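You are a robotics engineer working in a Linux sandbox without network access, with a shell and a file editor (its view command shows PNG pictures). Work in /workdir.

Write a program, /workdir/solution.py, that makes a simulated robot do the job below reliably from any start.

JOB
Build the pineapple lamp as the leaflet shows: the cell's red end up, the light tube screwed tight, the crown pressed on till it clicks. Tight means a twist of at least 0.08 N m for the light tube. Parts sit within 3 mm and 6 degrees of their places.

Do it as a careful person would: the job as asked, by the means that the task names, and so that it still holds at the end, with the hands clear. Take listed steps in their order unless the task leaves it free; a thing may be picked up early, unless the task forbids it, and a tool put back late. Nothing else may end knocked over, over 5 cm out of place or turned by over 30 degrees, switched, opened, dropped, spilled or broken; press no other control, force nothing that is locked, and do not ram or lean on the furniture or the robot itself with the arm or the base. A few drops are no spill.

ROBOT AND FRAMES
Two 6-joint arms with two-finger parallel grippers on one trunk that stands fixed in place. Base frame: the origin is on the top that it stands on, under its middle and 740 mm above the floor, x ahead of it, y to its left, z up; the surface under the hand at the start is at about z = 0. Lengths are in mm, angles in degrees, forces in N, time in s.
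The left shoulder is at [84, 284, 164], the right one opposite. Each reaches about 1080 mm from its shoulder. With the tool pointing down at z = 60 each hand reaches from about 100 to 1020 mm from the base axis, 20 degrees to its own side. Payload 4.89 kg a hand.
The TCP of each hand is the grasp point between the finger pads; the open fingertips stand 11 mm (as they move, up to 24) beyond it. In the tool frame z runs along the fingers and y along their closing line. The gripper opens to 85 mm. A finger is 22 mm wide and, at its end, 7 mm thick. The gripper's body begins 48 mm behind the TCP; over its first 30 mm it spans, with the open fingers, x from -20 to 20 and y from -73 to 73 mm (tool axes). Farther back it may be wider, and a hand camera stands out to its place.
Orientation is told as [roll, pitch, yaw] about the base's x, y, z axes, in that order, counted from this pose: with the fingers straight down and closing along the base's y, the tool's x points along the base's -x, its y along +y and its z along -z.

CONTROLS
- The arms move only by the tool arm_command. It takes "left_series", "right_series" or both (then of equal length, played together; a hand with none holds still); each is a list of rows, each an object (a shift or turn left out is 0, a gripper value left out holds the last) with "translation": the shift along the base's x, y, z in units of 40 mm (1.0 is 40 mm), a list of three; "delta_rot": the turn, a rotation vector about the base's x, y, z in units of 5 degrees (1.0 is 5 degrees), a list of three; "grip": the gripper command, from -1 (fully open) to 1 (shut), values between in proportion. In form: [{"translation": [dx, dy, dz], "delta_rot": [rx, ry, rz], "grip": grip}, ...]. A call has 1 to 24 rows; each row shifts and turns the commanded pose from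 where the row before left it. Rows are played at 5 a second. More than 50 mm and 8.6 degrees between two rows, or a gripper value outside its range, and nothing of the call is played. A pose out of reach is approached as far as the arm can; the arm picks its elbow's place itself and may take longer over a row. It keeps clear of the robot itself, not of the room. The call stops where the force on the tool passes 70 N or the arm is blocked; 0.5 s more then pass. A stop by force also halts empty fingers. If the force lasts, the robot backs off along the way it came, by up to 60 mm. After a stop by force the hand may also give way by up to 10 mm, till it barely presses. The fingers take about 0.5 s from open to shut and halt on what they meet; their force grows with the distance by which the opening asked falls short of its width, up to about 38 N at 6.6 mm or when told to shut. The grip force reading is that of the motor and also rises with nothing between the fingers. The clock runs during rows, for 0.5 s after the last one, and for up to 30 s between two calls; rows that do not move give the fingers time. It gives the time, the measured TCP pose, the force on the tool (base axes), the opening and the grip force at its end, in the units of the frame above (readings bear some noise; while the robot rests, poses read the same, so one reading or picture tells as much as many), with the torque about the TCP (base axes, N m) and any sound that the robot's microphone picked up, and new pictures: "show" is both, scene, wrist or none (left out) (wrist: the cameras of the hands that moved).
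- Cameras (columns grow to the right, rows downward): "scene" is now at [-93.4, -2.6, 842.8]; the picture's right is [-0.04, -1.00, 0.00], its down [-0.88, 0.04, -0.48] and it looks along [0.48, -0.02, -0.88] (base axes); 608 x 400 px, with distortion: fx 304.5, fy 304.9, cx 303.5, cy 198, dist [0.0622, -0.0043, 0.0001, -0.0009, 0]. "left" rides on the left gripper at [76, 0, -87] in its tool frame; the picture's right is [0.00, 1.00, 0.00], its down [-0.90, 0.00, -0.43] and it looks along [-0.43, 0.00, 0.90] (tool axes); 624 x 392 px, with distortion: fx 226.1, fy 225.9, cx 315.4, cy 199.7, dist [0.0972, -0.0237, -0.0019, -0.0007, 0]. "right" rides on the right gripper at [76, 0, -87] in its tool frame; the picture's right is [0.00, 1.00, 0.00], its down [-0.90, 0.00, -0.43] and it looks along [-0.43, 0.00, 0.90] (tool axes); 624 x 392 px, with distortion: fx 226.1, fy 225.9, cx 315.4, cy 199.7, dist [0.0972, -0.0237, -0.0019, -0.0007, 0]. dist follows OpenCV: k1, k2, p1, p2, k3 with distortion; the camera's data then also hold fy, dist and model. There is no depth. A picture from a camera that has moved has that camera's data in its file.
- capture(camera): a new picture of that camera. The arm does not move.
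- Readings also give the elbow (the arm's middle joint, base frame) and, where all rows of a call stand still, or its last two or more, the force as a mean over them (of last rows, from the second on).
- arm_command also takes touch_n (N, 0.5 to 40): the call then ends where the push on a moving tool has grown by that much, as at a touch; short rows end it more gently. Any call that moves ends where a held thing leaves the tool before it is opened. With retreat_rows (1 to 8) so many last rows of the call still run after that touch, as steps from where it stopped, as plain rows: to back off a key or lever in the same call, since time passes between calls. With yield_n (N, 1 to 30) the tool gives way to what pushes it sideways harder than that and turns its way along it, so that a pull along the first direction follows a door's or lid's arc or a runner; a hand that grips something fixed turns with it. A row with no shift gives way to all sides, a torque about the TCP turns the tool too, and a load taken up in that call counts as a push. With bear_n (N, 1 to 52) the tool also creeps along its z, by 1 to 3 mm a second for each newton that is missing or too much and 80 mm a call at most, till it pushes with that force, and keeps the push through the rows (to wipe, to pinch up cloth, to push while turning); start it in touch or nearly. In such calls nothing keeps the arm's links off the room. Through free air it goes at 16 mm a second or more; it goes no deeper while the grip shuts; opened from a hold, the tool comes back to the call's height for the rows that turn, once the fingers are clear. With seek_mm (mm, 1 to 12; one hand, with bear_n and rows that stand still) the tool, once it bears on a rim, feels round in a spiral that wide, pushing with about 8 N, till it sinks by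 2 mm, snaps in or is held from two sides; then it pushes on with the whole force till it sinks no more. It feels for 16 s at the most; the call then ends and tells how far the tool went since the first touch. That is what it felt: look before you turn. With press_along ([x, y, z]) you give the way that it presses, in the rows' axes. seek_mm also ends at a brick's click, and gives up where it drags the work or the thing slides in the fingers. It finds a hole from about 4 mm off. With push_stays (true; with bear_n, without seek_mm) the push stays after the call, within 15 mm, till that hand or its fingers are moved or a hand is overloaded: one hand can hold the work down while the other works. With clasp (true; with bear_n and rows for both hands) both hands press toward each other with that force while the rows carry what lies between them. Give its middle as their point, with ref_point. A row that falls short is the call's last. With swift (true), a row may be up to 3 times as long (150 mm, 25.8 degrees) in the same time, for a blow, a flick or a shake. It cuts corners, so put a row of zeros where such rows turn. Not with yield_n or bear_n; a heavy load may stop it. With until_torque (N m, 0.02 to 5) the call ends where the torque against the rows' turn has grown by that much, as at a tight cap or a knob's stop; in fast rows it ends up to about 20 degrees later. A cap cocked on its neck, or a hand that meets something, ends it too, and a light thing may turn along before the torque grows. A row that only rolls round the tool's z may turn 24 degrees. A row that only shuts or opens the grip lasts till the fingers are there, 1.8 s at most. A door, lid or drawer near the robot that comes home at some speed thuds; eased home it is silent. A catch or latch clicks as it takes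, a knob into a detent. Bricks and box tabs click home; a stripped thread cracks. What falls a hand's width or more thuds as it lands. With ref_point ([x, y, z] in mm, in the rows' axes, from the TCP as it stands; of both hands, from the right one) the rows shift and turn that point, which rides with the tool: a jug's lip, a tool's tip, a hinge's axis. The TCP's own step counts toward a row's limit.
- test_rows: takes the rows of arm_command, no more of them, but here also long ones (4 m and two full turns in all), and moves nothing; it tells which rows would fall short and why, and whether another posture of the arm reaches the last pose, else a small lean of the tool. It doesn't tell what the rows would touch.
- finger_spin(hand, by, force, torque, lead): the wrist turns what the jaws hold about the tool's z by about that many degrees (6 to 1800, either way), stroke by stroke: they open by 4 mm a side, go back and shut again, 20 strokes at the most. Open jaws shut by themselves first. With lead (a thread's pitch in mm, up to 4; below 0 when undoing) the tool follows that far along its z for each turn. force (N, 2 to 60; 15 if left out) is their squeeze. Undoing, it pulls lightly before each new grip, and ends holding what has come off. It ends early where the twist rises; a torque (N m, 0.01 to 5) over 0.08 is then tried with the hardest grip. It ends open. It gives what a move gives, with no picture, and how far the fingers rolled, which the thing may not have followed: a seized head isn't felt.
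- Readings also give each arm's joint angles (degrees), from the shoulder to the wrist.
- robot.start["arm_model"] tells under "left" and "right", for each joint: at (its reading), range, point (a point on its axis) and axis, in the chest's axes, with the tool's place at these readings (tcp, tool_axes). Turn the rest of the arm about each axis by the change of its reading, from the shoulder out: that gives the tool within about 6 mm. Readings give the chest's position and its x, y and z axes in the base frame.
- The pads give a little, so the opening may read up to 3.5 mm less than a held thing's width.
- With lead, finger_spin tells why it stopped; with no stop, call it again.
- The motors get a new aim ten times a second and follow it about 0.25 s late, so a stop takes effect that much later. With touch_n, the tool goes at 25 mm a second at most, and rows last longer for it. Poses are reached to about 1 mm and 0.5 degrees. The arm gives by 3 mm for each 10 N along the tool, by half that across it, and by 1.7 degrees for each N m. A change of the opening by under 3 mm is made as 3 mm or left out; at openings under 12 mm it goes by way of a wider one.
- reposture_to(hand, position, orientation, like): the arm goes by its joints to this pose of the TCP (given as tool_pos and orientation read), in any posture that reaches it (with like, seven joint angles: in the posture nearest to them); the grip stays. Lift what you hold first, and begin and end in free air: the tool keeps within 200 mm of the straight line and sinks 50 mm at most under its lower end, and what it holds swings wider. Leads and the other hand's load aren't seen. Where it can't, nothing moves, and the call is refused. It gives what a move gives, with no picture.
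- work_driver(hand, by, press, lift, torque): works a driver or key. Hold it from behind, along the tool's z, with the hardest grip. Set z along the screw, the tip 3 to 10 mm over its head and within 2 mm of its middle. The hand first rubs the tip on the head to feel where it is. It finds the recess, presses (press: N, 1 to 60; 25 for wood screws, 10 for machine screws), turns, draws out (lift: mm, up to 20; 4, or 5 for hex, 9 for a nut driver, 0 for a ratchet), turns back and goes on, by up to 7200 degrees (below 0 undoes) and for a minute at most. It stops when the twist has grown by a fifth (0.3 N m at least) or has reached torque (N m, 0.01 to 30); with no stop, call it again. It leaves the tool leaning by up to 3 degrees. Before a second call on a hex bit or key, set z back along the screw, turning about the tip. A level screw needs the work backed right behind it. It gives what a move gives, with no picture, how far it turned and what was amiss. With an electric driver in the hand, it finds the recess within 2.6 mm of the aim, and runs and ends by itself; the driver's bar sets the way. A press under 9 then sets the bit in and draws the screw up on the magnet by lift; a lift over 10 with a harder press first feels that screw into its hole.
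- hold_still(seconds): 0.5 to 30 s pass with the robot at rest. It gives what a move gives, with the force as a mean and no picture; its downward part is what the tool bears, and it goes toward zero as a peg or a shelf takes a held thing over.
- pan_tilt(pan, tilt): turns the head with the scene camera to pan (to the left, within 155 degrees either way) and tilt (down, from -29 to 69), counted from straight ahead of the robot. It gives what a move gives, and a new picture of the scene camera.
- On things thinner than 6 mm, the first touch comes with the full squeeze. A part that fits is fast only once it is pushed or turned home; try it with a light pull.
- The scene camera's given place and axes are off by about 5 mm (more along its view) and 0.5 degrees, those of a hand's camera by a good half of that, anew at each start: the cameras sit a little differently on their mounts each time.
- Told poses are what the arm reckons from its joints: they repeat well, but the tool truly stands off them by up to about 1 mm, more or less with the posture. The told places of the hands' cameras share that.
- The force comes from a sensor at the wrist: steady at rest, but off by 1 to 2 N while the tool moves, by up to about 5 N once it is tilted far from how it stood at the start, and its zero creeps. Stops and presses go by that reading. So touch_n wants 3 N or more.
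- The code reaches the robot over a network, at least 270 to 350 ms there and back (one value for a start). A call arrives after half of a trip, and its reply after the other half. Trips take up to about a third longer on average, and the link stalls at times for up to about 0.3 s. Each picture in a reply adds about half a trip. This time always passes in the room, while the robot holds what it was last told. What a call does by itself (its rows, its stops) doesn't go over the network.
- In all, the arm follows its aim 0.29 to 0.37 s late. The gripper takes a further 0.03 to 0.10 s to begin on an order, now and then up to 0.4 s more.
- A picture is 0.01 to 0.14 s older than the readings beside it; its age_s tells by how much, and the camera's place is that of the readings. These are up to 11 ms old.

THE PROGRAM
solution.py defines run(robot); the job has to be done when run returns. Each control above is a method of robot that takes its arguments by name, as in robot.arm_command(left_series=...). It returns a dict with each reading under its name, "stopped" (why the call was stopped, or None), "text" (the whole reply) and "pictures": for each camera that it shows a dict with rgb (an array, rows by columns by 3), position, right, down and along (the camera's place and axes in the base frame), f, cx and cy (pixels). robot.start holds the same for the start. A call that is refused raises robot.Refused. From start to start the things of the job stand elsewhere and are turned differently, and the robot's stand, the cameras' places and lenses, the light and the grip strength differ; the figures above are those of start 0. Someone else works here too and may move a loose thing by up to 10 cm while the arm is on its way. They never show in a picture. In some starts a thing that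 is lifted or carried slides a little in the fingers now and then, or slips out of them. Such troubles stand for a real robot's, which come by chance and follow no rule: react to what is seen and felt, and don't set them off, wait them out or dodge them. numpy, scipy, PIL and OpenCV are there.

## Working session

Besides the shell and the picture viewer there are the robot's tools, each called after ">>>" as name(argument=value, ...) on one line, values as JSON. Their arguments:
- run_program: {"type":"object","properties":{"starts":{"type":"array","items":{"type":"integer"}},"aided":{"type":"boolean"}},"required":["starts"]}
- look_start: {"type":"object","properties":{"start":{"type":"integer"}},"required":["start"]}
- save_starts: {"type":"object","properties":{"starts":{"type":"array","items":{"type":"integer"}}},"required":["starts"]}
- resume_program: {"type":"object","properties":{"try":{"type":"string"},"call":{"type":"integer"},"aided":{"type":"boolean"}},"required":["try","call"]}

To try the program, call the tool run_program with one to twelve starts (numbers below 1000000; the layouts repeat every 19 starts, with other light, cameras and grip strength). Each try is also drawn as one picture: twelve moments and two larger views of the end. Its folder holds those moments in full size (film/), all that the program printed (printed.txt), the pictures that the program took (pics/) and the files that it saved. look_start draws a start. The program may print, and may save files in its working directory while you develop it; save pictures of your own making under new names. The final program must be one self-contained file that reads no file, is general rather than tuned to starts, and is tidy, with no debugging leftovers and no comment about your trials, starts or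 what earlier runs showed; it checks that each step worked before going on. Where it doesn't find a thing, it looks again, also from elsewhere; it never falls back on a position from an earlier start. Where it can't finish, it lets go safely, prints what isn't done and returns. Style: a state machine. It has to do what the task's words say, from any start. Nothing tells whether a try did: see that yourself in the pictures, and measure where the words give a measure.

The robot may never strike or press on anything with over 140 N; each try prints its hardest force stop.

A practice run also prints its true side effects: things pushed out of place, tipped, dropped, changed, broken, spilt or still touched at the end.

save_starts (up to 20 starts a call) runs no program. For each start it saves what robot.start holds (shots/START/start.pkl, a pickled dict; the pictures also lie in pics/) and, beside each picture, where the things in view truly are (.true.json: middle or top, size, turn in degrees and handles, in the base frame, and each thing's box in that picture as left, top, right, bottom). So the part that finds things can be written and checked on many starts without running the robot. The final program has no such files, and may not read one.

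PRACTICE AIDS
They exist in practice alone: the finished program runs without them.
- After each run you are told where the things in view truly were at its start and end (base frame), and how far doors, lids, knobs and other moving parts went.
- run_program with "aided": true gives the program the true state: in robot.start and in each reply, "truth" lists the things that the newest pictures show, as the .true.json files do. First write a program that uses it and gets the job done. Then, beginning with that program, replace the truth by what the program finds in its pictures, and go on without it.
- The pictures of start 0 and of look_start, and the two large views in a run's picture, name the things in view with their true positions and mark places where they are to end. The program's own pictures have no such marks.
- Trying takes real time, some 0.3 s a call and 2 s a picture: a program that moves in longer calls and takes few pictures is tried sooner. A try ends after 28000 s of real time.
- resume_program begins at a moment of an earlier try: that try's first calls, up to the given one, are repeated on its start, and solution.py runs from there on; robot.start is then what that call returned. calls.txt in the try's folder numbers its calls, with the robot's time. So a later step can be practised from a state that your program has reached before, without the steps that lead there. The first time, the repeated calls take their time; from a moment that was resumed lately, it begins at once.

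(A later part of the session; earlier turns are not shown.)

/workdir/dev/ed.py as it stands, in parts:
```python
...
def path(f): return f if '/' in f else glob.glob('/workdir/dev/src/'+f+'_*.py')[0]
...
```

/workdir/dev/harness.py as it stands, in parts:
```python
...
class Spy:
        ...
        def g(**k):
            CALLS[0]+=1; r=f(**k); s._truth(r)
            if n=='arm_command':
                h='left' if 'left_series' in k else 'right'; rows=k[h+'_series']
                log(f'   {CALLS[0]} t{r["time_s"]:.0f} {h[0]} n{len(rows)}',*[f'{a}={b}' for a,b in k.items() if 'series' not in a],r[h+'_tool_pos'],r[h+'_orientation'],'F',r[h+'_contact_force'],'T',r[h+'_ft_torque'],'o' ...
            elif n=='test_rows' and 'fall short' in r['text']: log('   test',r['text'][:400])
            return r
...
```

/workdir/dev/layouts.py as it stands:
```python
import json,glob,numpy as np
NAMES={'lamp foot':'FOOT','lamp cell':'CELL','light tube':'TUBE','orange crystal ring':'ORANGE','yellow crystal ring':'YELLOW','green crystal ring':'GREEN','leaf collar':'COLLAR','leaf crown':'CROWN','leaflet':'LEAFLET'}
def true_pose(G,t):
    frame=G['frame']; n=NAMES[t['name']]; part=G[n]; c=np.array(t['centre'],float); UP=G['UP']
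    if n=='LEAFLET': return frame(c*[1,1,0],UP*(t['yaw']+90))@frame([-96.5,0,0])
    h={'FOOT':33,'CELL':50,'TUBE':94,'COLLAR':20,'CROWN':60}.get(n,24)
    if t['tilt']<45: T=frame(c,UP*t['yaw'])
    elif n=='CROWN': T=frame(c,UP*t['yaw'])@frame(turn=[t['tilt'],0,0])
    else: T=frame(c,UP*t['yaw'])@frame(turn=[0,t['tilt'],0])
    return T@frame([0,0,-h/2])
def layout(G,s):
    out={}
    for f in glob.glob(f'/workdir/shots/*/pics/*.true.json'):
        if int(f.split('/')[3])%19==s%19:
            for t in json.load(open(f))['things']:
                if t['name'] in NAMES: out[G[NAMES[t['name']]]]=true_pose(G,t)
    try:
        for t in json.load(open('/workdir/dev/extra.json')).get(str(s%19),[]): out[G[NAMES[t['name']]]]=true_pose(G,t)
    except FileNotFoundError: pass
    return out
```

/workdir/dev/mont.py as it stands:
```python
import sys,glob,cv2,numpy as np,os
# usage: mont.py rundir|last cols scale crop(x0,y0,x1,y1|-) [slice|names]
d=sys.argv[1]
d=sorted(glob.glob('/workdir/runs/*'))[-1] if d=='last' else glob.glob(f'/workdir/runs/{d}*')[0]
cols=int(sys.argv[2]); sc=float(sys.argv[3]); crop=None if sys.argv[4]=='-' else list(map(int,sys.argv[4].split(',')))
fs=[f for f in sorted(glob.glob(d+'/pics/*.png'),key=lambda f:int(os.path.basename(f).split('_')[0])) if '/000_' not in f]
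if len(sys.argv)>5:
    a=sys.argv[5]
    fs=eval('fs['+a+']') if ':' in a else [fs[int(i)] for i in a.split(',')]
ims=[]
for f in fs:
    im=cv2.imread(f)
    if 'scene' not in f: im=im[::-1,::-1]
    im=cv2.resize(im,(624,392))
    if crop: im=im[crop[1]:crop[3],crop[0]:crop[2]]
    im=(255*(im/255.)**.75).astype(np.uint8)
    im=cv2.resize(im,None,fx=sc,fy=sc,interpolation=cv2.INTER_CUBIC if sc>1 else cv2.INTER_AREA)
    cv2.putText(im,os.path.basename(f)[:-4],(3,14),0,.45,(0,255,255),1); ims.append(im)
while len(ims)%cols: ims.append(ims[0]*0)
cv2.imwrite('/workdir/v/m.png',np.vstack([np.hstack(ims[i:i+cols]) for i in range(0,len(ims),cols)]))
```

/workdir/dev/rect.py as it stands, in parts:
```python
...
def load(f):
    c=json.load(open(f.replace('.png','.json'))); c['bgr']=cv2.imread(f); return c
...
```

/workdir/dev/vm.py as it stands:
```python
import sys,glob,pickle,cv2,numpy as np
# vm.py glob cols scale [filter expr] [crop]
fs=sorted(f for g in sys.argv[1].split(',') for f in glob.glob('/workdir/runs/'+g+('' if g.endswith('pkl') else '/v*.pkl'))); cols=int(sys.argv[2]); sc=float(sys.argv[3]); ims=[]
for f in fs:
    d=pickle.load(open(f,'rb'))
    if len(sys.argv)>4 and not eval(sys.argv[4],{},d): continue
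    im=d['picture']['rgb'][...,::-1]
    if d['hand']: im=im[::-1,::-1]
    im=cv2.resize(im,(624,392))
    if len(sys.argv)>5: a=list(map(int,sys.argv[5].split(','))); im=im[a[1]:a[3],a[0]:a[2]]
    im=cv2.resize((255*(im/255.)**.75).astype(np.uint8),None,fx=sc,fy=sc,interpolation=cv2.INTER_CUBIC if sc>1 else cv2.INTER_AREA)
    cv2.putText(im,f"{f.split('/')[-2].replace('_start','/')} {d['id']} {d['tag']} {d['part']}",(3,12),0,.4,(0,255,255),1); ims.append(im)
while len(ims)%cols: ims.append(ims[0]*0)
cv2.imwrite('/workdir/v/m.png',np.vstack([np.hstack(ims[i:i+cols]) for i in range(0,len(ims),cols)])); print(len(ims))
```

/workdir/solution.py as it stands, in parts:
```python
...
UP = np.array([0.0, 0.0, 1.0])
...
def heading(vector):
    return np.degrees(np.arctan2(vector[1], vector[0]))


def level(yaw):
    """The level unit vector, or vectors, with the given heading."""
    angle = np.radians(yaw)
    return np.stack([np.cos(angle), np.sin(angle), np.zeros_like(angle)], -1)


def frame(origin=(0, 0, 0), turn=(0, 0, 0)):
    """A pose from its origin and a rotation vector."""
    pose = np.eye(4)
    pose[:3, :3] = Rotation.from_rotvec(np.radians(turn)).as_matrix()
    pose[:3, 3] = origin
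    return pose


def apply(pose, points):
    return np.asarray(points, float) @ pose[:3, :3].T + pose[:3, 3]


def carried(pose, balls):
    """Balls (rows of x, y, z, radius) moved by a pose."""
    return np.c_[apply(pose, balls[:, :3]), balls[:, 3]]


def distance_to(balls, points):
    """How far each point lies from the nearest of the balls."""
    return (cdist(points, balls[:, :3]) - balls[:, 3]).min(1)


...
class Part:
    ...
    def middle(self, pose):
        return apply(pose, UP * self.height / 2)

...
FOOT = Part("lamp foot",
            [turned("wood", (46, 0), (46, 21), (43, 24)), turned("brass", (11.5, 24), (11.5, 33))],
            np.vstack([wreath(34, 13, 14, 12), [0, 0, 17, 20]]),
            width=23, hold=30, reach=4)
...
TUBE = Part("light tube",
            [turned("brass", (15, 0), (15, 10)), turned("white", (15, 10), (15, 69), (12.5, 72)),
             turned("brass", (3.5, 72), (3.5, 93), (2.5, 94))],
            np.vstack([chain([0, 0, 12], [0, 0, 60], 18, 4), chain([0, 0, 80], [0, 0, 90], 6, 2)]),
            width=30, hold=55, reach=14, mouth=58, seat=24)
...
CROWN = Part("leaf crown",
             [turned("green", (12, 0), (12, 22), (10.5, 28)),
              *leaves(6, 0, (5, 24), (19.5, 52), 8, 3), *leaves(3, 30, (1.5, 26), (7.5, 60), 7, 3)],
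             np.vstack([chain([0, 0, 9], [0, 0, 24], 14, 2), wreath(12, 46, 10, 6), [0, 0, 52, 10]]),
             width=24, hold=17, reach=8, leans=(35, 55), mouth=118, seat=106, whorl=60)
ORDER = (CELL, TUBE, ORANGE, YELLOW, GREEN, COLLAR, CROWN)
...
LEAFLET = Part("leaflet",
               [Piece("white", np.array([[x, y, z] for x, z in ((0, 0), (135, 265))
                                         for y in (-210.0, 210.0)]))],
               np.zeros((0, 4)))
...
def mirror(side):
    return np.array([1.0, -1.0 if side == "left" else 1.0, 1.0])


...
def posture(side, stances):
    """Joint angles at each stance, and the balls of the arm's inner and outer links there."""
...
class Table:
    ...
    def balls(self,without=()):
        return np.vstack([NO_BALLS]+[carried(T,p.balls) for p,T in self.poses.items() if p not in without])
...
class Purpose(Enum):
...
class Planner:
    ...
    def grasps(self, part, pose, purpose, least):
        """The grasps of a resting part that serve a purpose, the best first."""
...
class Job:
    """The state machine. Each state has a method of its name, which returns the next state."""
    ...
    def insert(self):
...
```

View /workdir/v/m.png

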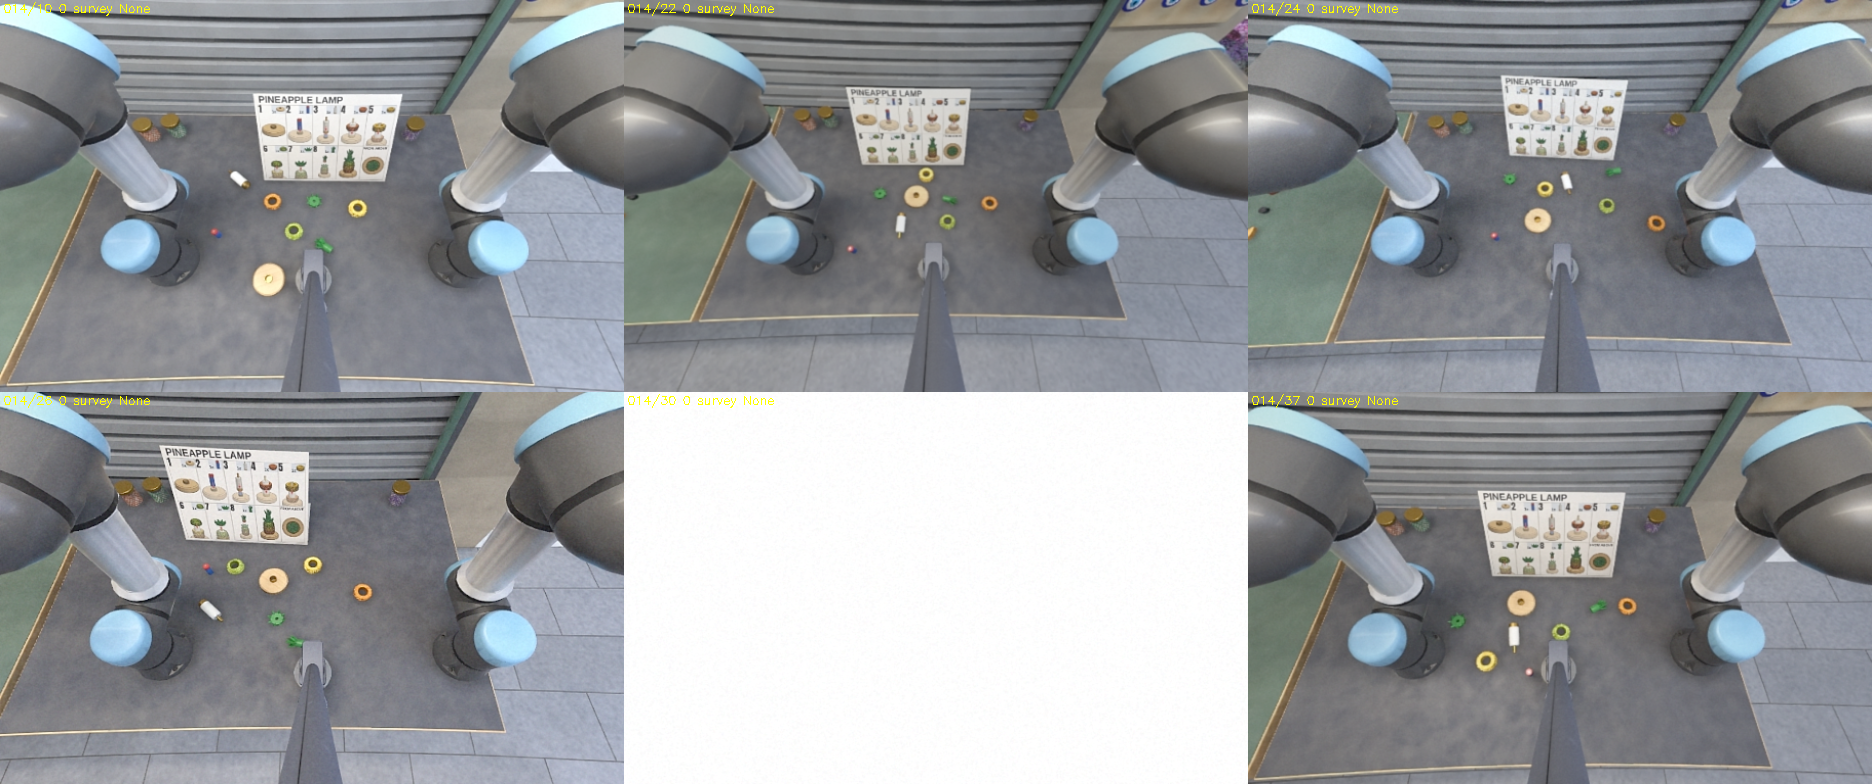

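```bash
cd /workdir && python3 - <<'E'
import pickle,glob,numpy as np,cv2
for r in sorted(glob.glob('runs/01[34]*')):
    out=[]
    for f in sorted(glob.glob(r+'/pics/*.png')):
        im=cv2.imread(f); g=im.mean(2)
        out.append((f.split('/')[-1][:-4],round(g.mean()),round(g.std()),round(cv2.Laplacian(cv2.GaussianBlur(g,(0,0),1),-1).std(),1)))
    print(r,len(out),[o for o in out if not 45<o[1]<140 or o[2]<14 or o[3]<.5])
E
grep -B14 -A3 "^slip light" runs/014_start26/log.txt | head -24 | cut -c1-170;  grep -A100 "== INSERT leaf crown" runs/014_start26/log.txt | grep -E "touch_n|truth|==" | cut -c1-140; grep "truth lamp foot" runs/014_start26/log.txt
```

```text
runs/013_start0 49 []
runs/013_start10 12 []
runs/014_start10 57 []
runs/014_start22 53 []
runs/014_start24 57 []
runs/014_start26 53 []
runs/014_start30 32 [('000_scene', 254, 1, np.float64(0.6)), ('007_scene', 254, 1, np.float64(0.6)), ('073_scene', 254, 1, np.float64(0.6)), ('085_scene', 254, 1, np.float64(0.6)), ('097_scene', 254, 1, np.float64(0.6)), ('109_scene', 254, 1, np.float64(0.6)), ('121_scene', 254, 1, np.float64(0.6)), ('132_scene', 254, 1, np.float64(0.6)), ('143_scene', 254, 1, np.float64(0.6)), ('154_scene', 254, 1, np.float64(0.6))]
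runs/014_start37 57 []
== FIND light tube cpu 2
   51 t92 l n14 [179.1, 272.8, 108.9] [0.0, -20.1, 74.9] F [-0.4, -0.2, 1.4] T [-0.03, -0.01, -0.05] o 85.2 0.0  
== PICK light tube cpu 2
   53 t94 l n1 [179.1, 272.7, 108.8] [0.0, -20.1, 74.8] F [-0.5, -0.6, 1.2] T [0.03, -0.03, -0.04] o 44.4 0.0  
   55 t101 l n24 [284.3, 357.6, 120.2] [0.0, 36.0, -80.2] F [-0.5, 0.3, 0.7] T [-0.1, -0.02, -0.07] o 44.0 0.1  
   56 t103 l n8 [177.7, 293.6, 91.4] [0.2, 55.1, -132.0] F [0.3, -0.2, 1.9] T [-0.12, 0.18, -0.06] o 44.4 0.0  
   58 t105 l n1 [177.9, 294.1, 71.9] [0.2, 55.1, -131.9] F [-0.7, -0.7, 2.0] T [-0.1, 0.11, -0.11] o 44.0 0.2  
   59 t108 l n11 touch_n=5 [177.9, 293.3, 25.5] [0.2, 55.0, -131.9] F [-1.4, -0.2, 1.7] T [-0.1, 0.02, -0.18] o 44.0 0.0  
   60 t110 l n1 [177.9, 293.2, 25.6] [0.2, 55.0, -131.9] F [-1.1, -0.2, 1.6] T [-0.07, 0.04, -0.17] o 30.0 44.1  
      truth light tube [187.0, 306.0, 81.0] -61.0 90 [65.0, 96.0]
   62 t113 l n4 [177.8, 293.3, 91.6] [0.1, 55.0, -131.9] F [-0.7, -0.2, 1.0] T [-0.07, 0.06, -0.16] o 30.0 43.8  
== SET_DOWN light tube cpu 2
      truth light tube [192.0, -20.0, 98.0] 119.0 1 [51.0, 145.0]
   64 t118 l n16 [186.8, -12.2, 113.8] [-0.4, -35.2, -59.9] F [1.1, -0.5, -1.0] T [0.01, 0.04, -0.02] o 30.0 43.8  
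slip light tube [18.15  0.   23.52] 0.08401890051773364
      truth light tube [192.0, -21.0, 47.0] 119.0 1 [0.0, 95.0]
   66 t122 l n13 touch_n=5 [187.1, -12.6, 62.7] [-0.3, -35.3, -60.0] F [1.0, -0.7, 0.4] T [-0.05, -0.08, 0.0] o 30.0 44.0  stopped in row 13 (left hand): the force on the
   67 t123 l n1 [187.0, -12.5, 62.6] [-0.3, -35.3, -60.0] F [0.5, -0.2, -0.8] T [-0.02, -0.03, 0.02] o 44.4 0.0  
--
== FIND light tube cpu 2
   70 t128 l n6 [191.5, -21.1, 147.1] [-0.1, 0.0, -59.9] F [0.4, -0.4, -0.8] T [0.06, 0.05, 0.0] o 44.4 0.1  
   71 t130 l n1 [191.5, -21.1, 147.1] [-0.1, 0.0, -59.9] F [0.5, -0.2, -0.6] T [0.03, 0.07, 0.01] o 85.2 0.0  
== PICK light tube cpu 2
   73 t133 l n1 [191.5, -21.1, 147.0] [-0.1, 0.0, -59.9] F [0.4, -0.2, -0.7] T [0.02, 0.05, 0.01] o 44.0 0.1  
== INSERT leaf crown cpu 5
      truth leaf crown [298.0, 125.0, 162.0] 118.0 5 [130.0, 194.0]
      truth leaf crown [298.0, 125.0, 148.0] 118.0 5 [116.0, 180.0]
   269 t489 l n12 touch_n=5 [309.1, 118.7, 148.7] [0.1, 34.9, -30.0] F [-0.1, -1.0, 0.5] T [0.08, 0.05, -0.07] o 24.0 44.0  stopped in row 8
      truth leaf crown [297.0, 125.0, 151.0] 118.0 5 [119.0, 183.0]
      truth leaf crown [299.0, 125.0, 151.0] 118.0 5 [119.0, 183.0]
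      truth leaf crown [299.0, 126.0, 148.0] 118.0 5 [116.0, 180.0]
   272 t493 l n8 touch_n=5 [309.8, 119.0, 148.9] [0.1, 34.9, -30.0] F [-0.3, -1.2, -0.2] T [0.07, 0.1, -0.06] o 24.0 44.1  stopped in row 3 
      truth leaf crown [298.0, 126.0, 151.0] 118.0 5 [119.0, 183.0]
      truth leaf crown [297.0, 127.0, 148.0] 118.0 5 [116.0, 179.0]
   275 t497 l n8 touch_n=5 [308.2, 120.3, 147.8] [0.1, 35.2, -30.0] F [-0.9, -0.6, -0.5] T [0.07, 0.09, -0.08] o 24.0 43.3  stopped in row 4
      truth leaf crown [298.0, 127.0, 151.0] 118.0 5 [119.0, 183.0]
      truth leaf crown [296.0, 127.0, 146.0] 118.0 5 [114.0, 178.0]
   278 t502 l n8 touch_n=5 [307.3, 120.5, 146.3] [0.1, 35.2, -30.0] F [-1.1, -1.4, -0.9] T [0.21, 0.17, -0.11] o 24.0 43.5  stopped in row 4
      truth leaf crown [297.0, 127.0, 150.0] 118.0 5 [118.0, 181.0]
      truth leaf crown [296.0, 126.0, 149.0] 118.0 5 [118.0, 181.0]
      truth leaf crown [295.0, 126.0, 146.0] 118.0 5 [114.0, 178.0]
   281 t506 l n7 touch_n=5 [306.8, 120.2, 145.9] [0.1, 35.1, -30.0] F [-0.8, 0.1, -1.6] T [0.08, 0.1, -0.07] o 24.0 43.9  stopped in row 4 (
      truth leaf crown [297.0, 125.0, 149.0] 118.0 5 [117.0, 181.0]
   284 t510 l n7 touch_n=5 [307.8, 118.1, 148.6] [0.1, 35.1, -30.0] F [-0.2, -1.5, -0.5] T [0.19, 0.09, -0.14] o 24.0 43.3  stopped in row 3
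      truth leaf crown [297.0, 124.0, 151.0] 118.0 5 [119.0, 183.0]
      truth leaf crown [298.0, 124.0, 148.0] 118.0 5 [116.0, 180.0]
   287 t514 l n8 touch_n=5 [308.9, 118.0, 148.6] [0.1, 35.2, -30.0] F [0.0, -0.9, -0.1] T [0.15, 0.18, -0.08] o 24.0 43.7  stopped in row 4 
      truth leaf crown [298.0, 124.0, 151.0] 118.0 5 [119.0, 183.0]
      truth leaf crown [300.0, 125.0, 151.0] 118.0 5 [119.0, 183.0]
      truth leaf crown [300.0, 125.0, 148.0] 118.0 5 [117.0, 180.0]
   290 t519 l n8 touch_n=5 [311.0, 118.8, 148.6] [0.1, 35.2, -30.0] F [-0.2, -0.6, -0.4] T [0.14, 0.19, -0.07] o 24.0 43.4  stopped in row 4
      truth leaf crown [300.0, 125.0, 151.0] 118.0 5 [120.0, 183.0]
      truth leaf crown [299.0, 127.0, 151.0] 118.0 5 [120.0, 183.0]
      truth leaf crown [299.0, 127.0, 148.0] 118.0 5 [117.0, 180.0]
   293 t523 l n8 touch_n=5 [310.4, 120.3, 148.5] [0.1, 35.4, -30.0] F [-0.8, -0.8, -1.3] T [0.13, 0.11, -0.11] o 24.0 43.4  stopped in row 4
      truth leaf crown [299.0, 127.0, 151.0] 118.0 5 [119.0, 183.0]
      truth leaf crown [298.0, 128.0, 148.0] 118.0 5 [116.0, 180.0]
   296 t527 l n8 touch_n=5 [309.4, 121.4, 148.6] [-0.1, 34.9, -30.1] F [-0.4, -1.0, 0.2] T [0.11, 0.1, -0.09] o 24.0 44.1  stopped in row 3 
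      truth leaf crown [298.0, 128.0, 151.0] 118.0 5 [119.0, 183.0]
      truth leaf crown [296.0, 128.0, 151.0] 118.0 5 [119.0, 183.0]
      truth leaf crown [296.0, 128.0, 146.0] 118.0 5 [114.0, 178.0]
   299 t532 l n8 touch_n=5 [307.0, 121.3, 146.6] [-0.1, 34.9, -30.1] F [-0.5, -1.0, -1.0] T [0.08, 0.2, -0.03] o 24.0 43.5  stopped in row 4
      truth leaf crown [297.0, 128.0, 149.0] 118.0 5 [117.0, 181.0]
      truth leaf crown [295.0, 127.0, 149.0] 118.0 5 [117.0, 181.0]
      truth leaf crown [295.0, 127.0, 139.0] 118.0 5 [107.0, 171.0]
   302 t536 l n7 touch_n=5 [306.6, 120.3, 138.9] [0.0, 35.0, -30.1] F [-0.6, -0.4, 0.9] T [0.07, 0.11, -0.05] o 24.0 43.9  stopped in row 6 
== PRESS leaf crown cpu 5
== RELEASE leaf crown cpu 5
      truth leaf crown [297.0, 126.0, 137.0] 118.0 0 [107.0, 167.0]
== VERIFY leaf crown cpu 5
== FINISH None cpu 5
      truth lamp foot [297.0, 126.0, 17.0] 52.0 0 [0.0, 33.0]
```

```bash
cd /workdir && python3 dev/vm.py 014_start10 9 0.75 True 172,30,452,310
```

```text
54
```

View /workdir/v/m.png

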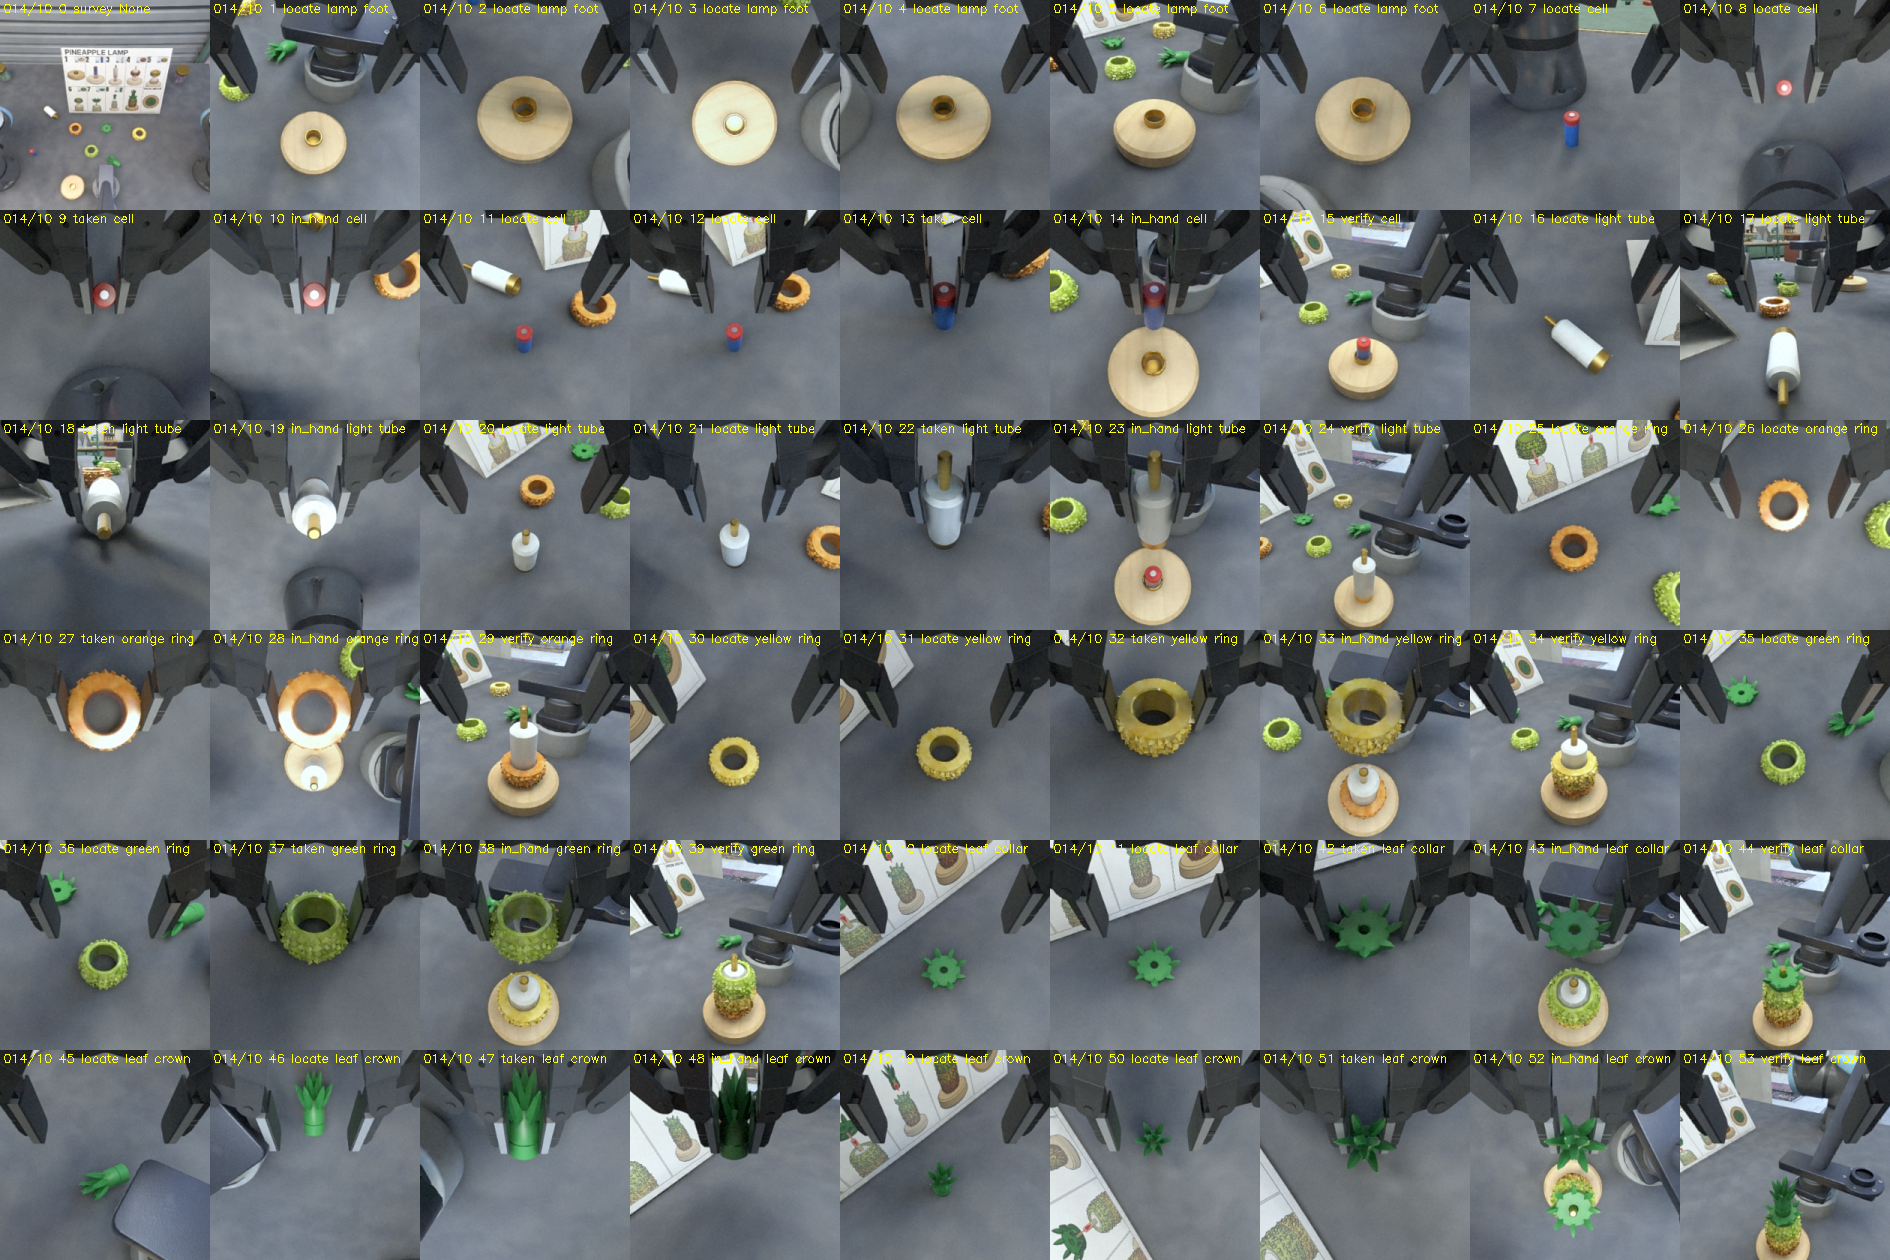

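>>> save_starts(starts=[20,21,23,25,27,28,29,30,31,32,33,34,35,36,38,39,40,41,42,43])

```text
shots/20: start.pkl, pics/000_scene.true.json, pics/000_right.true.json, pics/000_left.true.json
shots/21: start.pkl, pics/000_scene.true.json, pics/000_right.true.json, pics/000_left.true.json
shots/23: start.pkl, pics/000_scene.true.json, pics/000_right.true.json, pics/000_left.true.json
shots/25: start.pkl, pics/000_scene.true.json, pics/000_right.true.json, pics/000_left.true.json
shots/27: start.pkl, pics/000_scene.true.json, pics/000_right.true.json, pics/000_left.true.json
shots/28: start.pkl, pics/000_scene.true.json, pics/000_right.true.json, pics/000_left.true.json
shots/29: start.pkl, pics/000_scene.true.json, pics/000_right.true.json, pics/000_left.true.json
shots/30: start.pkl, pics/000_scene.true.json, pics/000_right.true.json, pics/000_left.true.json
shots/31: start.pkl, pics/000_scene.true.json, pics/000_right.true.json, pics/000_left.true.json
shots/32: start.pkl, pics/000_scene.true.json, pics/000_right.true.json, pics/000_left.true.json
shots/33: start.pkl, pics/000_scene.true.json, pics/000_right.true.json, pics/000_left.true.json
shots/34: start.pkl, pics/000_scene.true.json, pics/000_right.true.json, pics/000_left.true.json
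shots/35: start.pkl, pics/000_scene.true.json, pics/000_right.true.json, pics/000_left.true.json
shots/36: start.pkl, pics/000_scene.true.json, pics/000_right.true.json, pics/000_left.true.json
shots/38: start.pkl, pics/000_scene.true.json, pics/000_right.true.json, pics/000_left.true.json
shots/39: start.pkl, pics/000_scene.true.json, pics/000_right.true.json, pics/000_left.true.json
shots/40: start.pkl, pics/000_scene.true.json, pics/000_right.true.json, pics/000_left.true.json
shots/41: start.pkl, pics/000_scene.true.json, pics/000_right.true.json, pics/000_left.true.json
shots/42: start.pkl, pics/000_scene.true.json, pics/000_right.true.json, pics/000_left.true.json
shots/43: start.pkl, pics/000_scene.true.json, pics/000_right.true.json, pics/000_left.true.json
```

>>> save_starts(starts=[44,45,46,47,48,49,50,51,52,53,54,55,56,57,58,59,60,61,62,63])

```text
shots/44: start.pkl, pics/000_scene.true.json, pics/000_right.true.json, pics/000_left.true.json
shots/45: start.pkl, pics/000_scene.true.json, pics/000_right.true.json, pics/000_left.true.json
shots/46: start.pkl, pics/000_scene.true.json, pics/000_right.true.json, pics/000_left.true.json
shots/47: start.pkl, pics/000_scene.true.json, pics/000_right.true.json, pics/000_left.true.json
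shots/48: start.pkl, pics/000_scene.true.json, pics/000_right.true.json, pics/000_left.true.json
shots/49: start.pkl, pics/000_scene.true.json, pics/000_right.true.json, pics/000_left.true.json
shots/50: start.pkl, pics/000_scene.true.json, pics/000_right.true.json, pics/000_left.true.json
shots/51: start.pkl, pics/000_scene.true.json, pics/000_right.true.json, pics/000_left.true.json
shots/52: start.pkl, pics/000_scene.true.json, pics/000_right.true.json, pics/000_left.true.json
shots/53: start.pkl, pics/000_scene.true.json, pics/000_right.true.json, pics/000_left.true.json
shots/54: start.pkl, pics/000_scene.true.json, pics/000_right.true.json, pics/000_left.true.json
shots/55: start.pkl, pics/000_scene.true.json, pics/000_right.true.json, pics/000_left.true.json
shots/56: start.pkl, pics/000_scene.true.json, pics/000_right.true.json, pics/000_left.true.json
shots/57: start.pkl, pics/000_scene.true.json, pics/000_right.true.json, pics/000_left.true.json
shots/58: start.pkl, pics/000_scene.true.json, pics/000_right.true.json, pics/000_left.true.json
shots/59: start.pkl, pics/000_scene.true.json, pics/000_right.true.json, pics/000_left.true.json
shots/60: start.pkl, pics/000_scene.true.json, pics/000_right.true.json, pics/000_left.true.json
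shots/61: start.pkl, pics/000_scene.true.json, pics/000_right.true.json, pics/000_left.true.json
shots/62: start.pkl, pics/000_scene.true.json, pics/000_right.true.json, pics/000_left.true.json
shots/63: start.pkl, pics/000_scene.true.json, pics/000_right.true.json, pics/000_left.true.json
```

>>> save_starts(starts=[64,65,66,67,68,69,70,71,72,73,74,75,76,77,78,79,80,81,82,83])

```text
shots/64: start.pkl, pics/000_scene.true.json, pics/000_right.true.json, pics/000_left.true.json
shots/65: start.pkl, pics/000_scene.true.json, pics/000_right.true.json, pics/000_left.true.json
shots/66: start.pkl, pics/000_scene.true.json, pics/000_right.true.json, pics/000_left.true.json
shots/67: start.pkl, pics/000_scene.true.json, pics/000_right.true.json, pics/000_left.true.json
shots/68: start.pkl, pics/000_scene.true.json, pics/000_right.true.json, pics/000_left.true.json
shots/69: start.pkl, pics/000_scene.true.json, pics/000_right.true.json, pics/000_left.true.json
shots/70: start.pkl, pics/000_scene.true.json, pics/000_right.true.json, pics/000_left.true.json
shots/71: start.pkl, pics/000_scene.true.json, pics/000_right.true.json, pics/000_left.true.json
shots/72: start.pkl, pics/000_scene.true.json, pics/000_right.true.json, pics/000_left.true.json
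shots/73: start.pkl, pics/000_scene.true.json, pics/000_right.true.json, pics/000_left.true.json
shots/74: start.pkl, pics/000_scene.true.json, pics/000_right.true.json, pics/000_left.true.json
shots/75: start.pkl, pics/000_scene.true.json, pics/000_right.true.json, pics/000_left.true.json
shots/76: start.pkl, pics/000_scene.true.json, pics/000_right.true.json, pics/000_left.true.json
shots/77: start.pkl, pics/000_scene.true.json, pics/000_right.true.json, pics/000_left.true.json
shots/78: start.pkl, pics/000_scene.true.json, pics/000_right.true.json, pics/000_left.true.json
shots/79: start.pkl, pics/000_scene.true.json, pics/000_right.true.json, pics/000_left.true.json
shots/80: start.pkl, pics/000_scene.true.json, pics/000_right.true.json, pics/000_left.true.json
shots/81: start.pkl, pics/000_scene.true.json, pics/000_right.true.json, pics/000_left.true.json
shots/82: start.pkl, pics/000_scene.true.json, pics/000_right.true.json, pics/000_left.true.json
shots/83: start.pkl, pics/000_scene.true.json, pics/000_right.true.json, pics/000_left.true.json
```

```bash
cd /workdir; python3 - <<'E'
import pickle,glob,numpy as np,cv2
ims=[]
for s in sorted(int(f.split('/')[1]) for f in glob.glob('shots/*')):
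    d=pickle.load(open(f'shots/{s}/start.pkl','rb')); P=d['pictures']
    st={k:(round(v['rgb'].mean()),round(v['rgb'].std())) for k,v in P.items()}
    if any(not 55<m<170 or sd<20 for m,sd in st.values()) or len(P)<3: print(s,st,P['scene']['position'],P['scene']['f'],d['head pan, tilt'])
    if s>=20:
        im=cv2.resize(P['scene']['rgb'][...,::-1],(228,150),interpolation=cv2.INTER_AREA); cv2.putText(im,str(s),(2,12),0,.45,(0,0,255)); ims.append(im)
while len(ims)%8: ims.append(ims[0]*0)
cv2.imwrite('v/m.png',np.vstack([np.hstack(ims[i:i+8]) for i in range(0,len(ims),8)]))
E
python3 dev/layouts.py; for f in runs/014_start30/pics/00[07]_scene.json runs/014_start37/pics/00[07]_scene.json; do cat $f; echo; done
```

```text
30 {'scene': (254, 2), 'right': (107, 63), 'left': (102, 58)} [-101.    13.1  837.3] 262.9 [12.5, 66.4]
{"position": [-101.0, 13.1, 837.3], "right": [0.2163, -0.9763, 0.0], "down": [-0.8943, -0.1981, -0.4011], "along": [0.3916, 0.0868, -0.916], "f": 262.9, "cx": 303.5, "cy": 198.0, "fy": 263.2, "dist": [0.0622, -0.0043, 0.0001, -0.0009, 0], "model": "radial", "age_s": 0.036}
{"position": [-97.7, 0.1, 838.8], "right": [0.0009, -1.0, 0.0], "down": [-0.9059, -0.0008, -0.4234], "along": [0.4234, 0.0004, -0.9059], "f": 262.9, "cx": 303.5, "cy": 198.0, "fy": 263.2, "dist": [0.0622, -0.0043, 0.0001, -0.0009, 0], "model": "radial", "age_s": 0.028}
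{"position": [-102.2, 8.1, 835.7], "right": [0.1386, -0.9903, 0.0], "down": [-0.9175, -0.1284, -0.3765], "along": [0.3728, 0.0522, -0.9264], "f": 262.0, "cx": 303.5, "cy": 198.0, "fy": 262.3, "dist": [0.0622, -0.0043, 0.0001, -0.0009, 0], "model": "radial", "age_s": 0.036}
```

View /workdir/v/m.png

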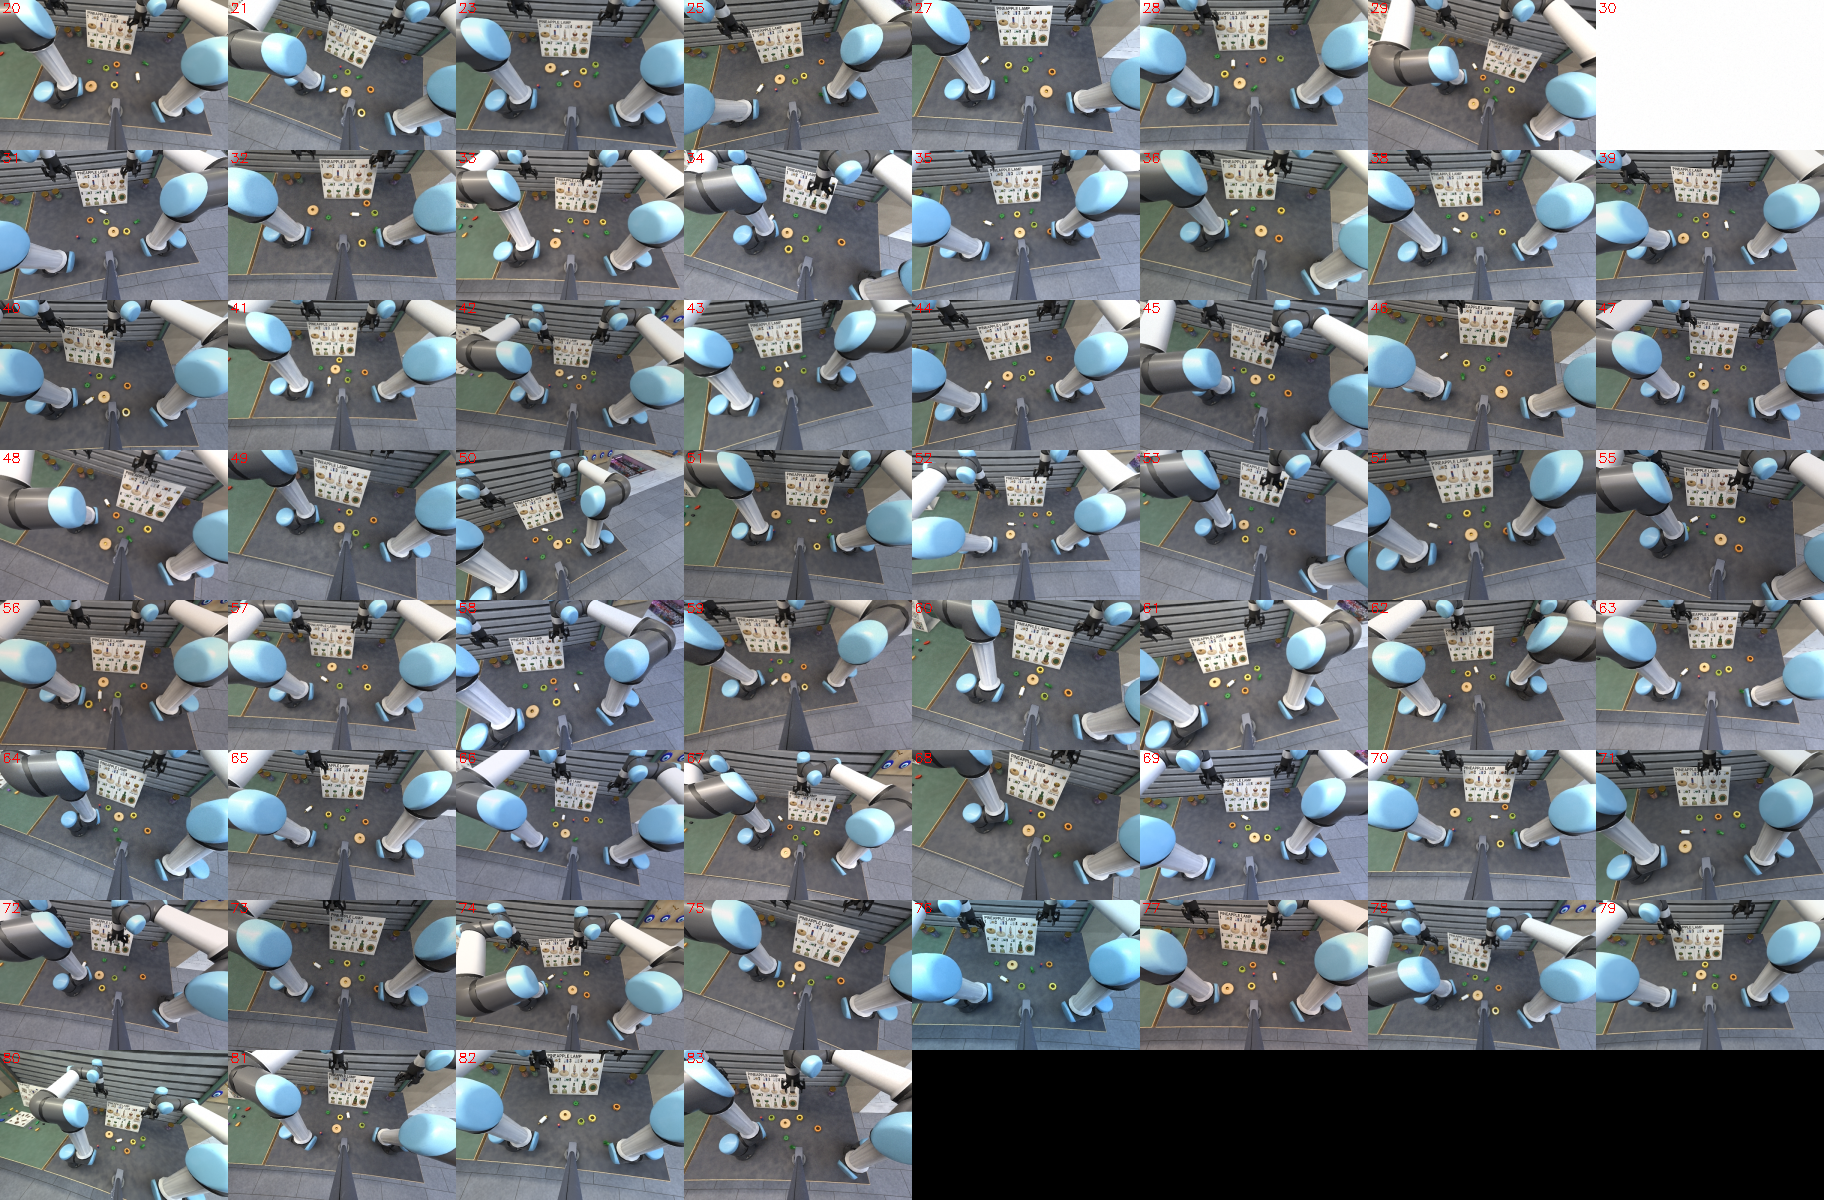

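```bash
cd /workdir && python3 dev/mont.py 012 3 1 - && cat > dev/t_cover.py <<'E'
import sys,time,pickle; sys.path.insert(0,'dev')
exec(open('solution.py').read())
import layouts
class R: pass
def trial(n=14):
    rng=np.random.default_rng(1); bad=[]; tot=0; bad0=[]
    for s in range(19):
        r=R(); r.start=pickle.load(open(f'shots/{s}/start.pkl','rb'))
        job=Job(r); L=layouts.layout(globals(),s); job.table.leaflet=L.pop(LEAFLET); job.table.poses=L
        for p in ORDER:
            T0=L[p]
            for k in range(n if p in(TUBE,CROWN) else 3):
                T=T0.copy()
                if k:
                    c=p.middle(T); T=frame(c+rng.uniform(30,100)*level(rng.uniform(0,360)),UP*rng.uniform(-30,30))@frame(-c)@T
                    B=carried(T,p.balls)
                    O=np.vstack([job.table.balls((p,)),[[-10,0,15,55],[60,420,15,80],[60,-420,15,80]]])
                    q=apply(np.linalg.inv(job.table.leaflet),B[:,:3])
                    if (distance_to(O,B[:,:3])-B[:,3]).min()<15 or ((q[:,0]+B[:,3]>-15)&(abs(q[:,1])<230)).any(): continue
                L[p]=T; tot+=1
                if not job.planner.grasps(p,T,Purpose.SHIFT,1): (bad if k else bad0).append((s,p.name,*p.middle(T)[:2].round().tolist(),round(heading(T[:3,2]))))
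            L[p]=L[FOOT]@frame(UP*p.seat); job.table.lamp.append(p)
    print(tot,len(bad),bad0,bad)
if len(sys.argv)>1:
  for P in ([220,820,85],[-120,810,130],[-250,720,150]):
    def parked(side):
        sign = mirror(side)[1]
        return np.array([P[0], -P[1] * sign, 380, -P[2] * sign, 0])
    print(P,posture('left',parked('left'))[0]); trial()
else: trial()
E
python3 dev/t_cover.py 1
```

```text
[220, 820, 85] [[-86.32 -10.91  94.95  84.04  90.    -1.32]]
694 5 [(11, 'light tube', 218.0, 378.0, 65)] [(7, 'light tube', 158.0, 347.0, -151), (10, 'leaf crown', 82.0, -7.0, 62), (11, 'light tube', 172.0, 383.0, 80), (11, 'light tube', 198.0, 354.0, 54), (11, 'light tube', 162.0, 346.0, 67)]
[-120, 810, 130] [[-132.95  -11.09   95.1    84.01   90.     -2.95]]
694 5 [] [(7, 'light tube', 158.0, 347.0, -151), (10, 'leaf crown', 82.0, -7.0, 62), (11, 'light tube', 172.0, 383.0, 80), (11, 'light tube', 198.0, 354.0, 54), (11, 'light tube', 162.0, 346.0, 67)]
[-250, 720, 150] [[-154.04  -10.83   94.89   84.06   90.     -4.04]]
694 4 [] [(7, 'light tube', 158.0, 347.0, -151), (10, 'leaf crown', 82.0, -7.0, 62), (11, 'light tube', 172.0, 383.0, 80), (11, 'light tube', 162.0, 346.0, 67)]
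```

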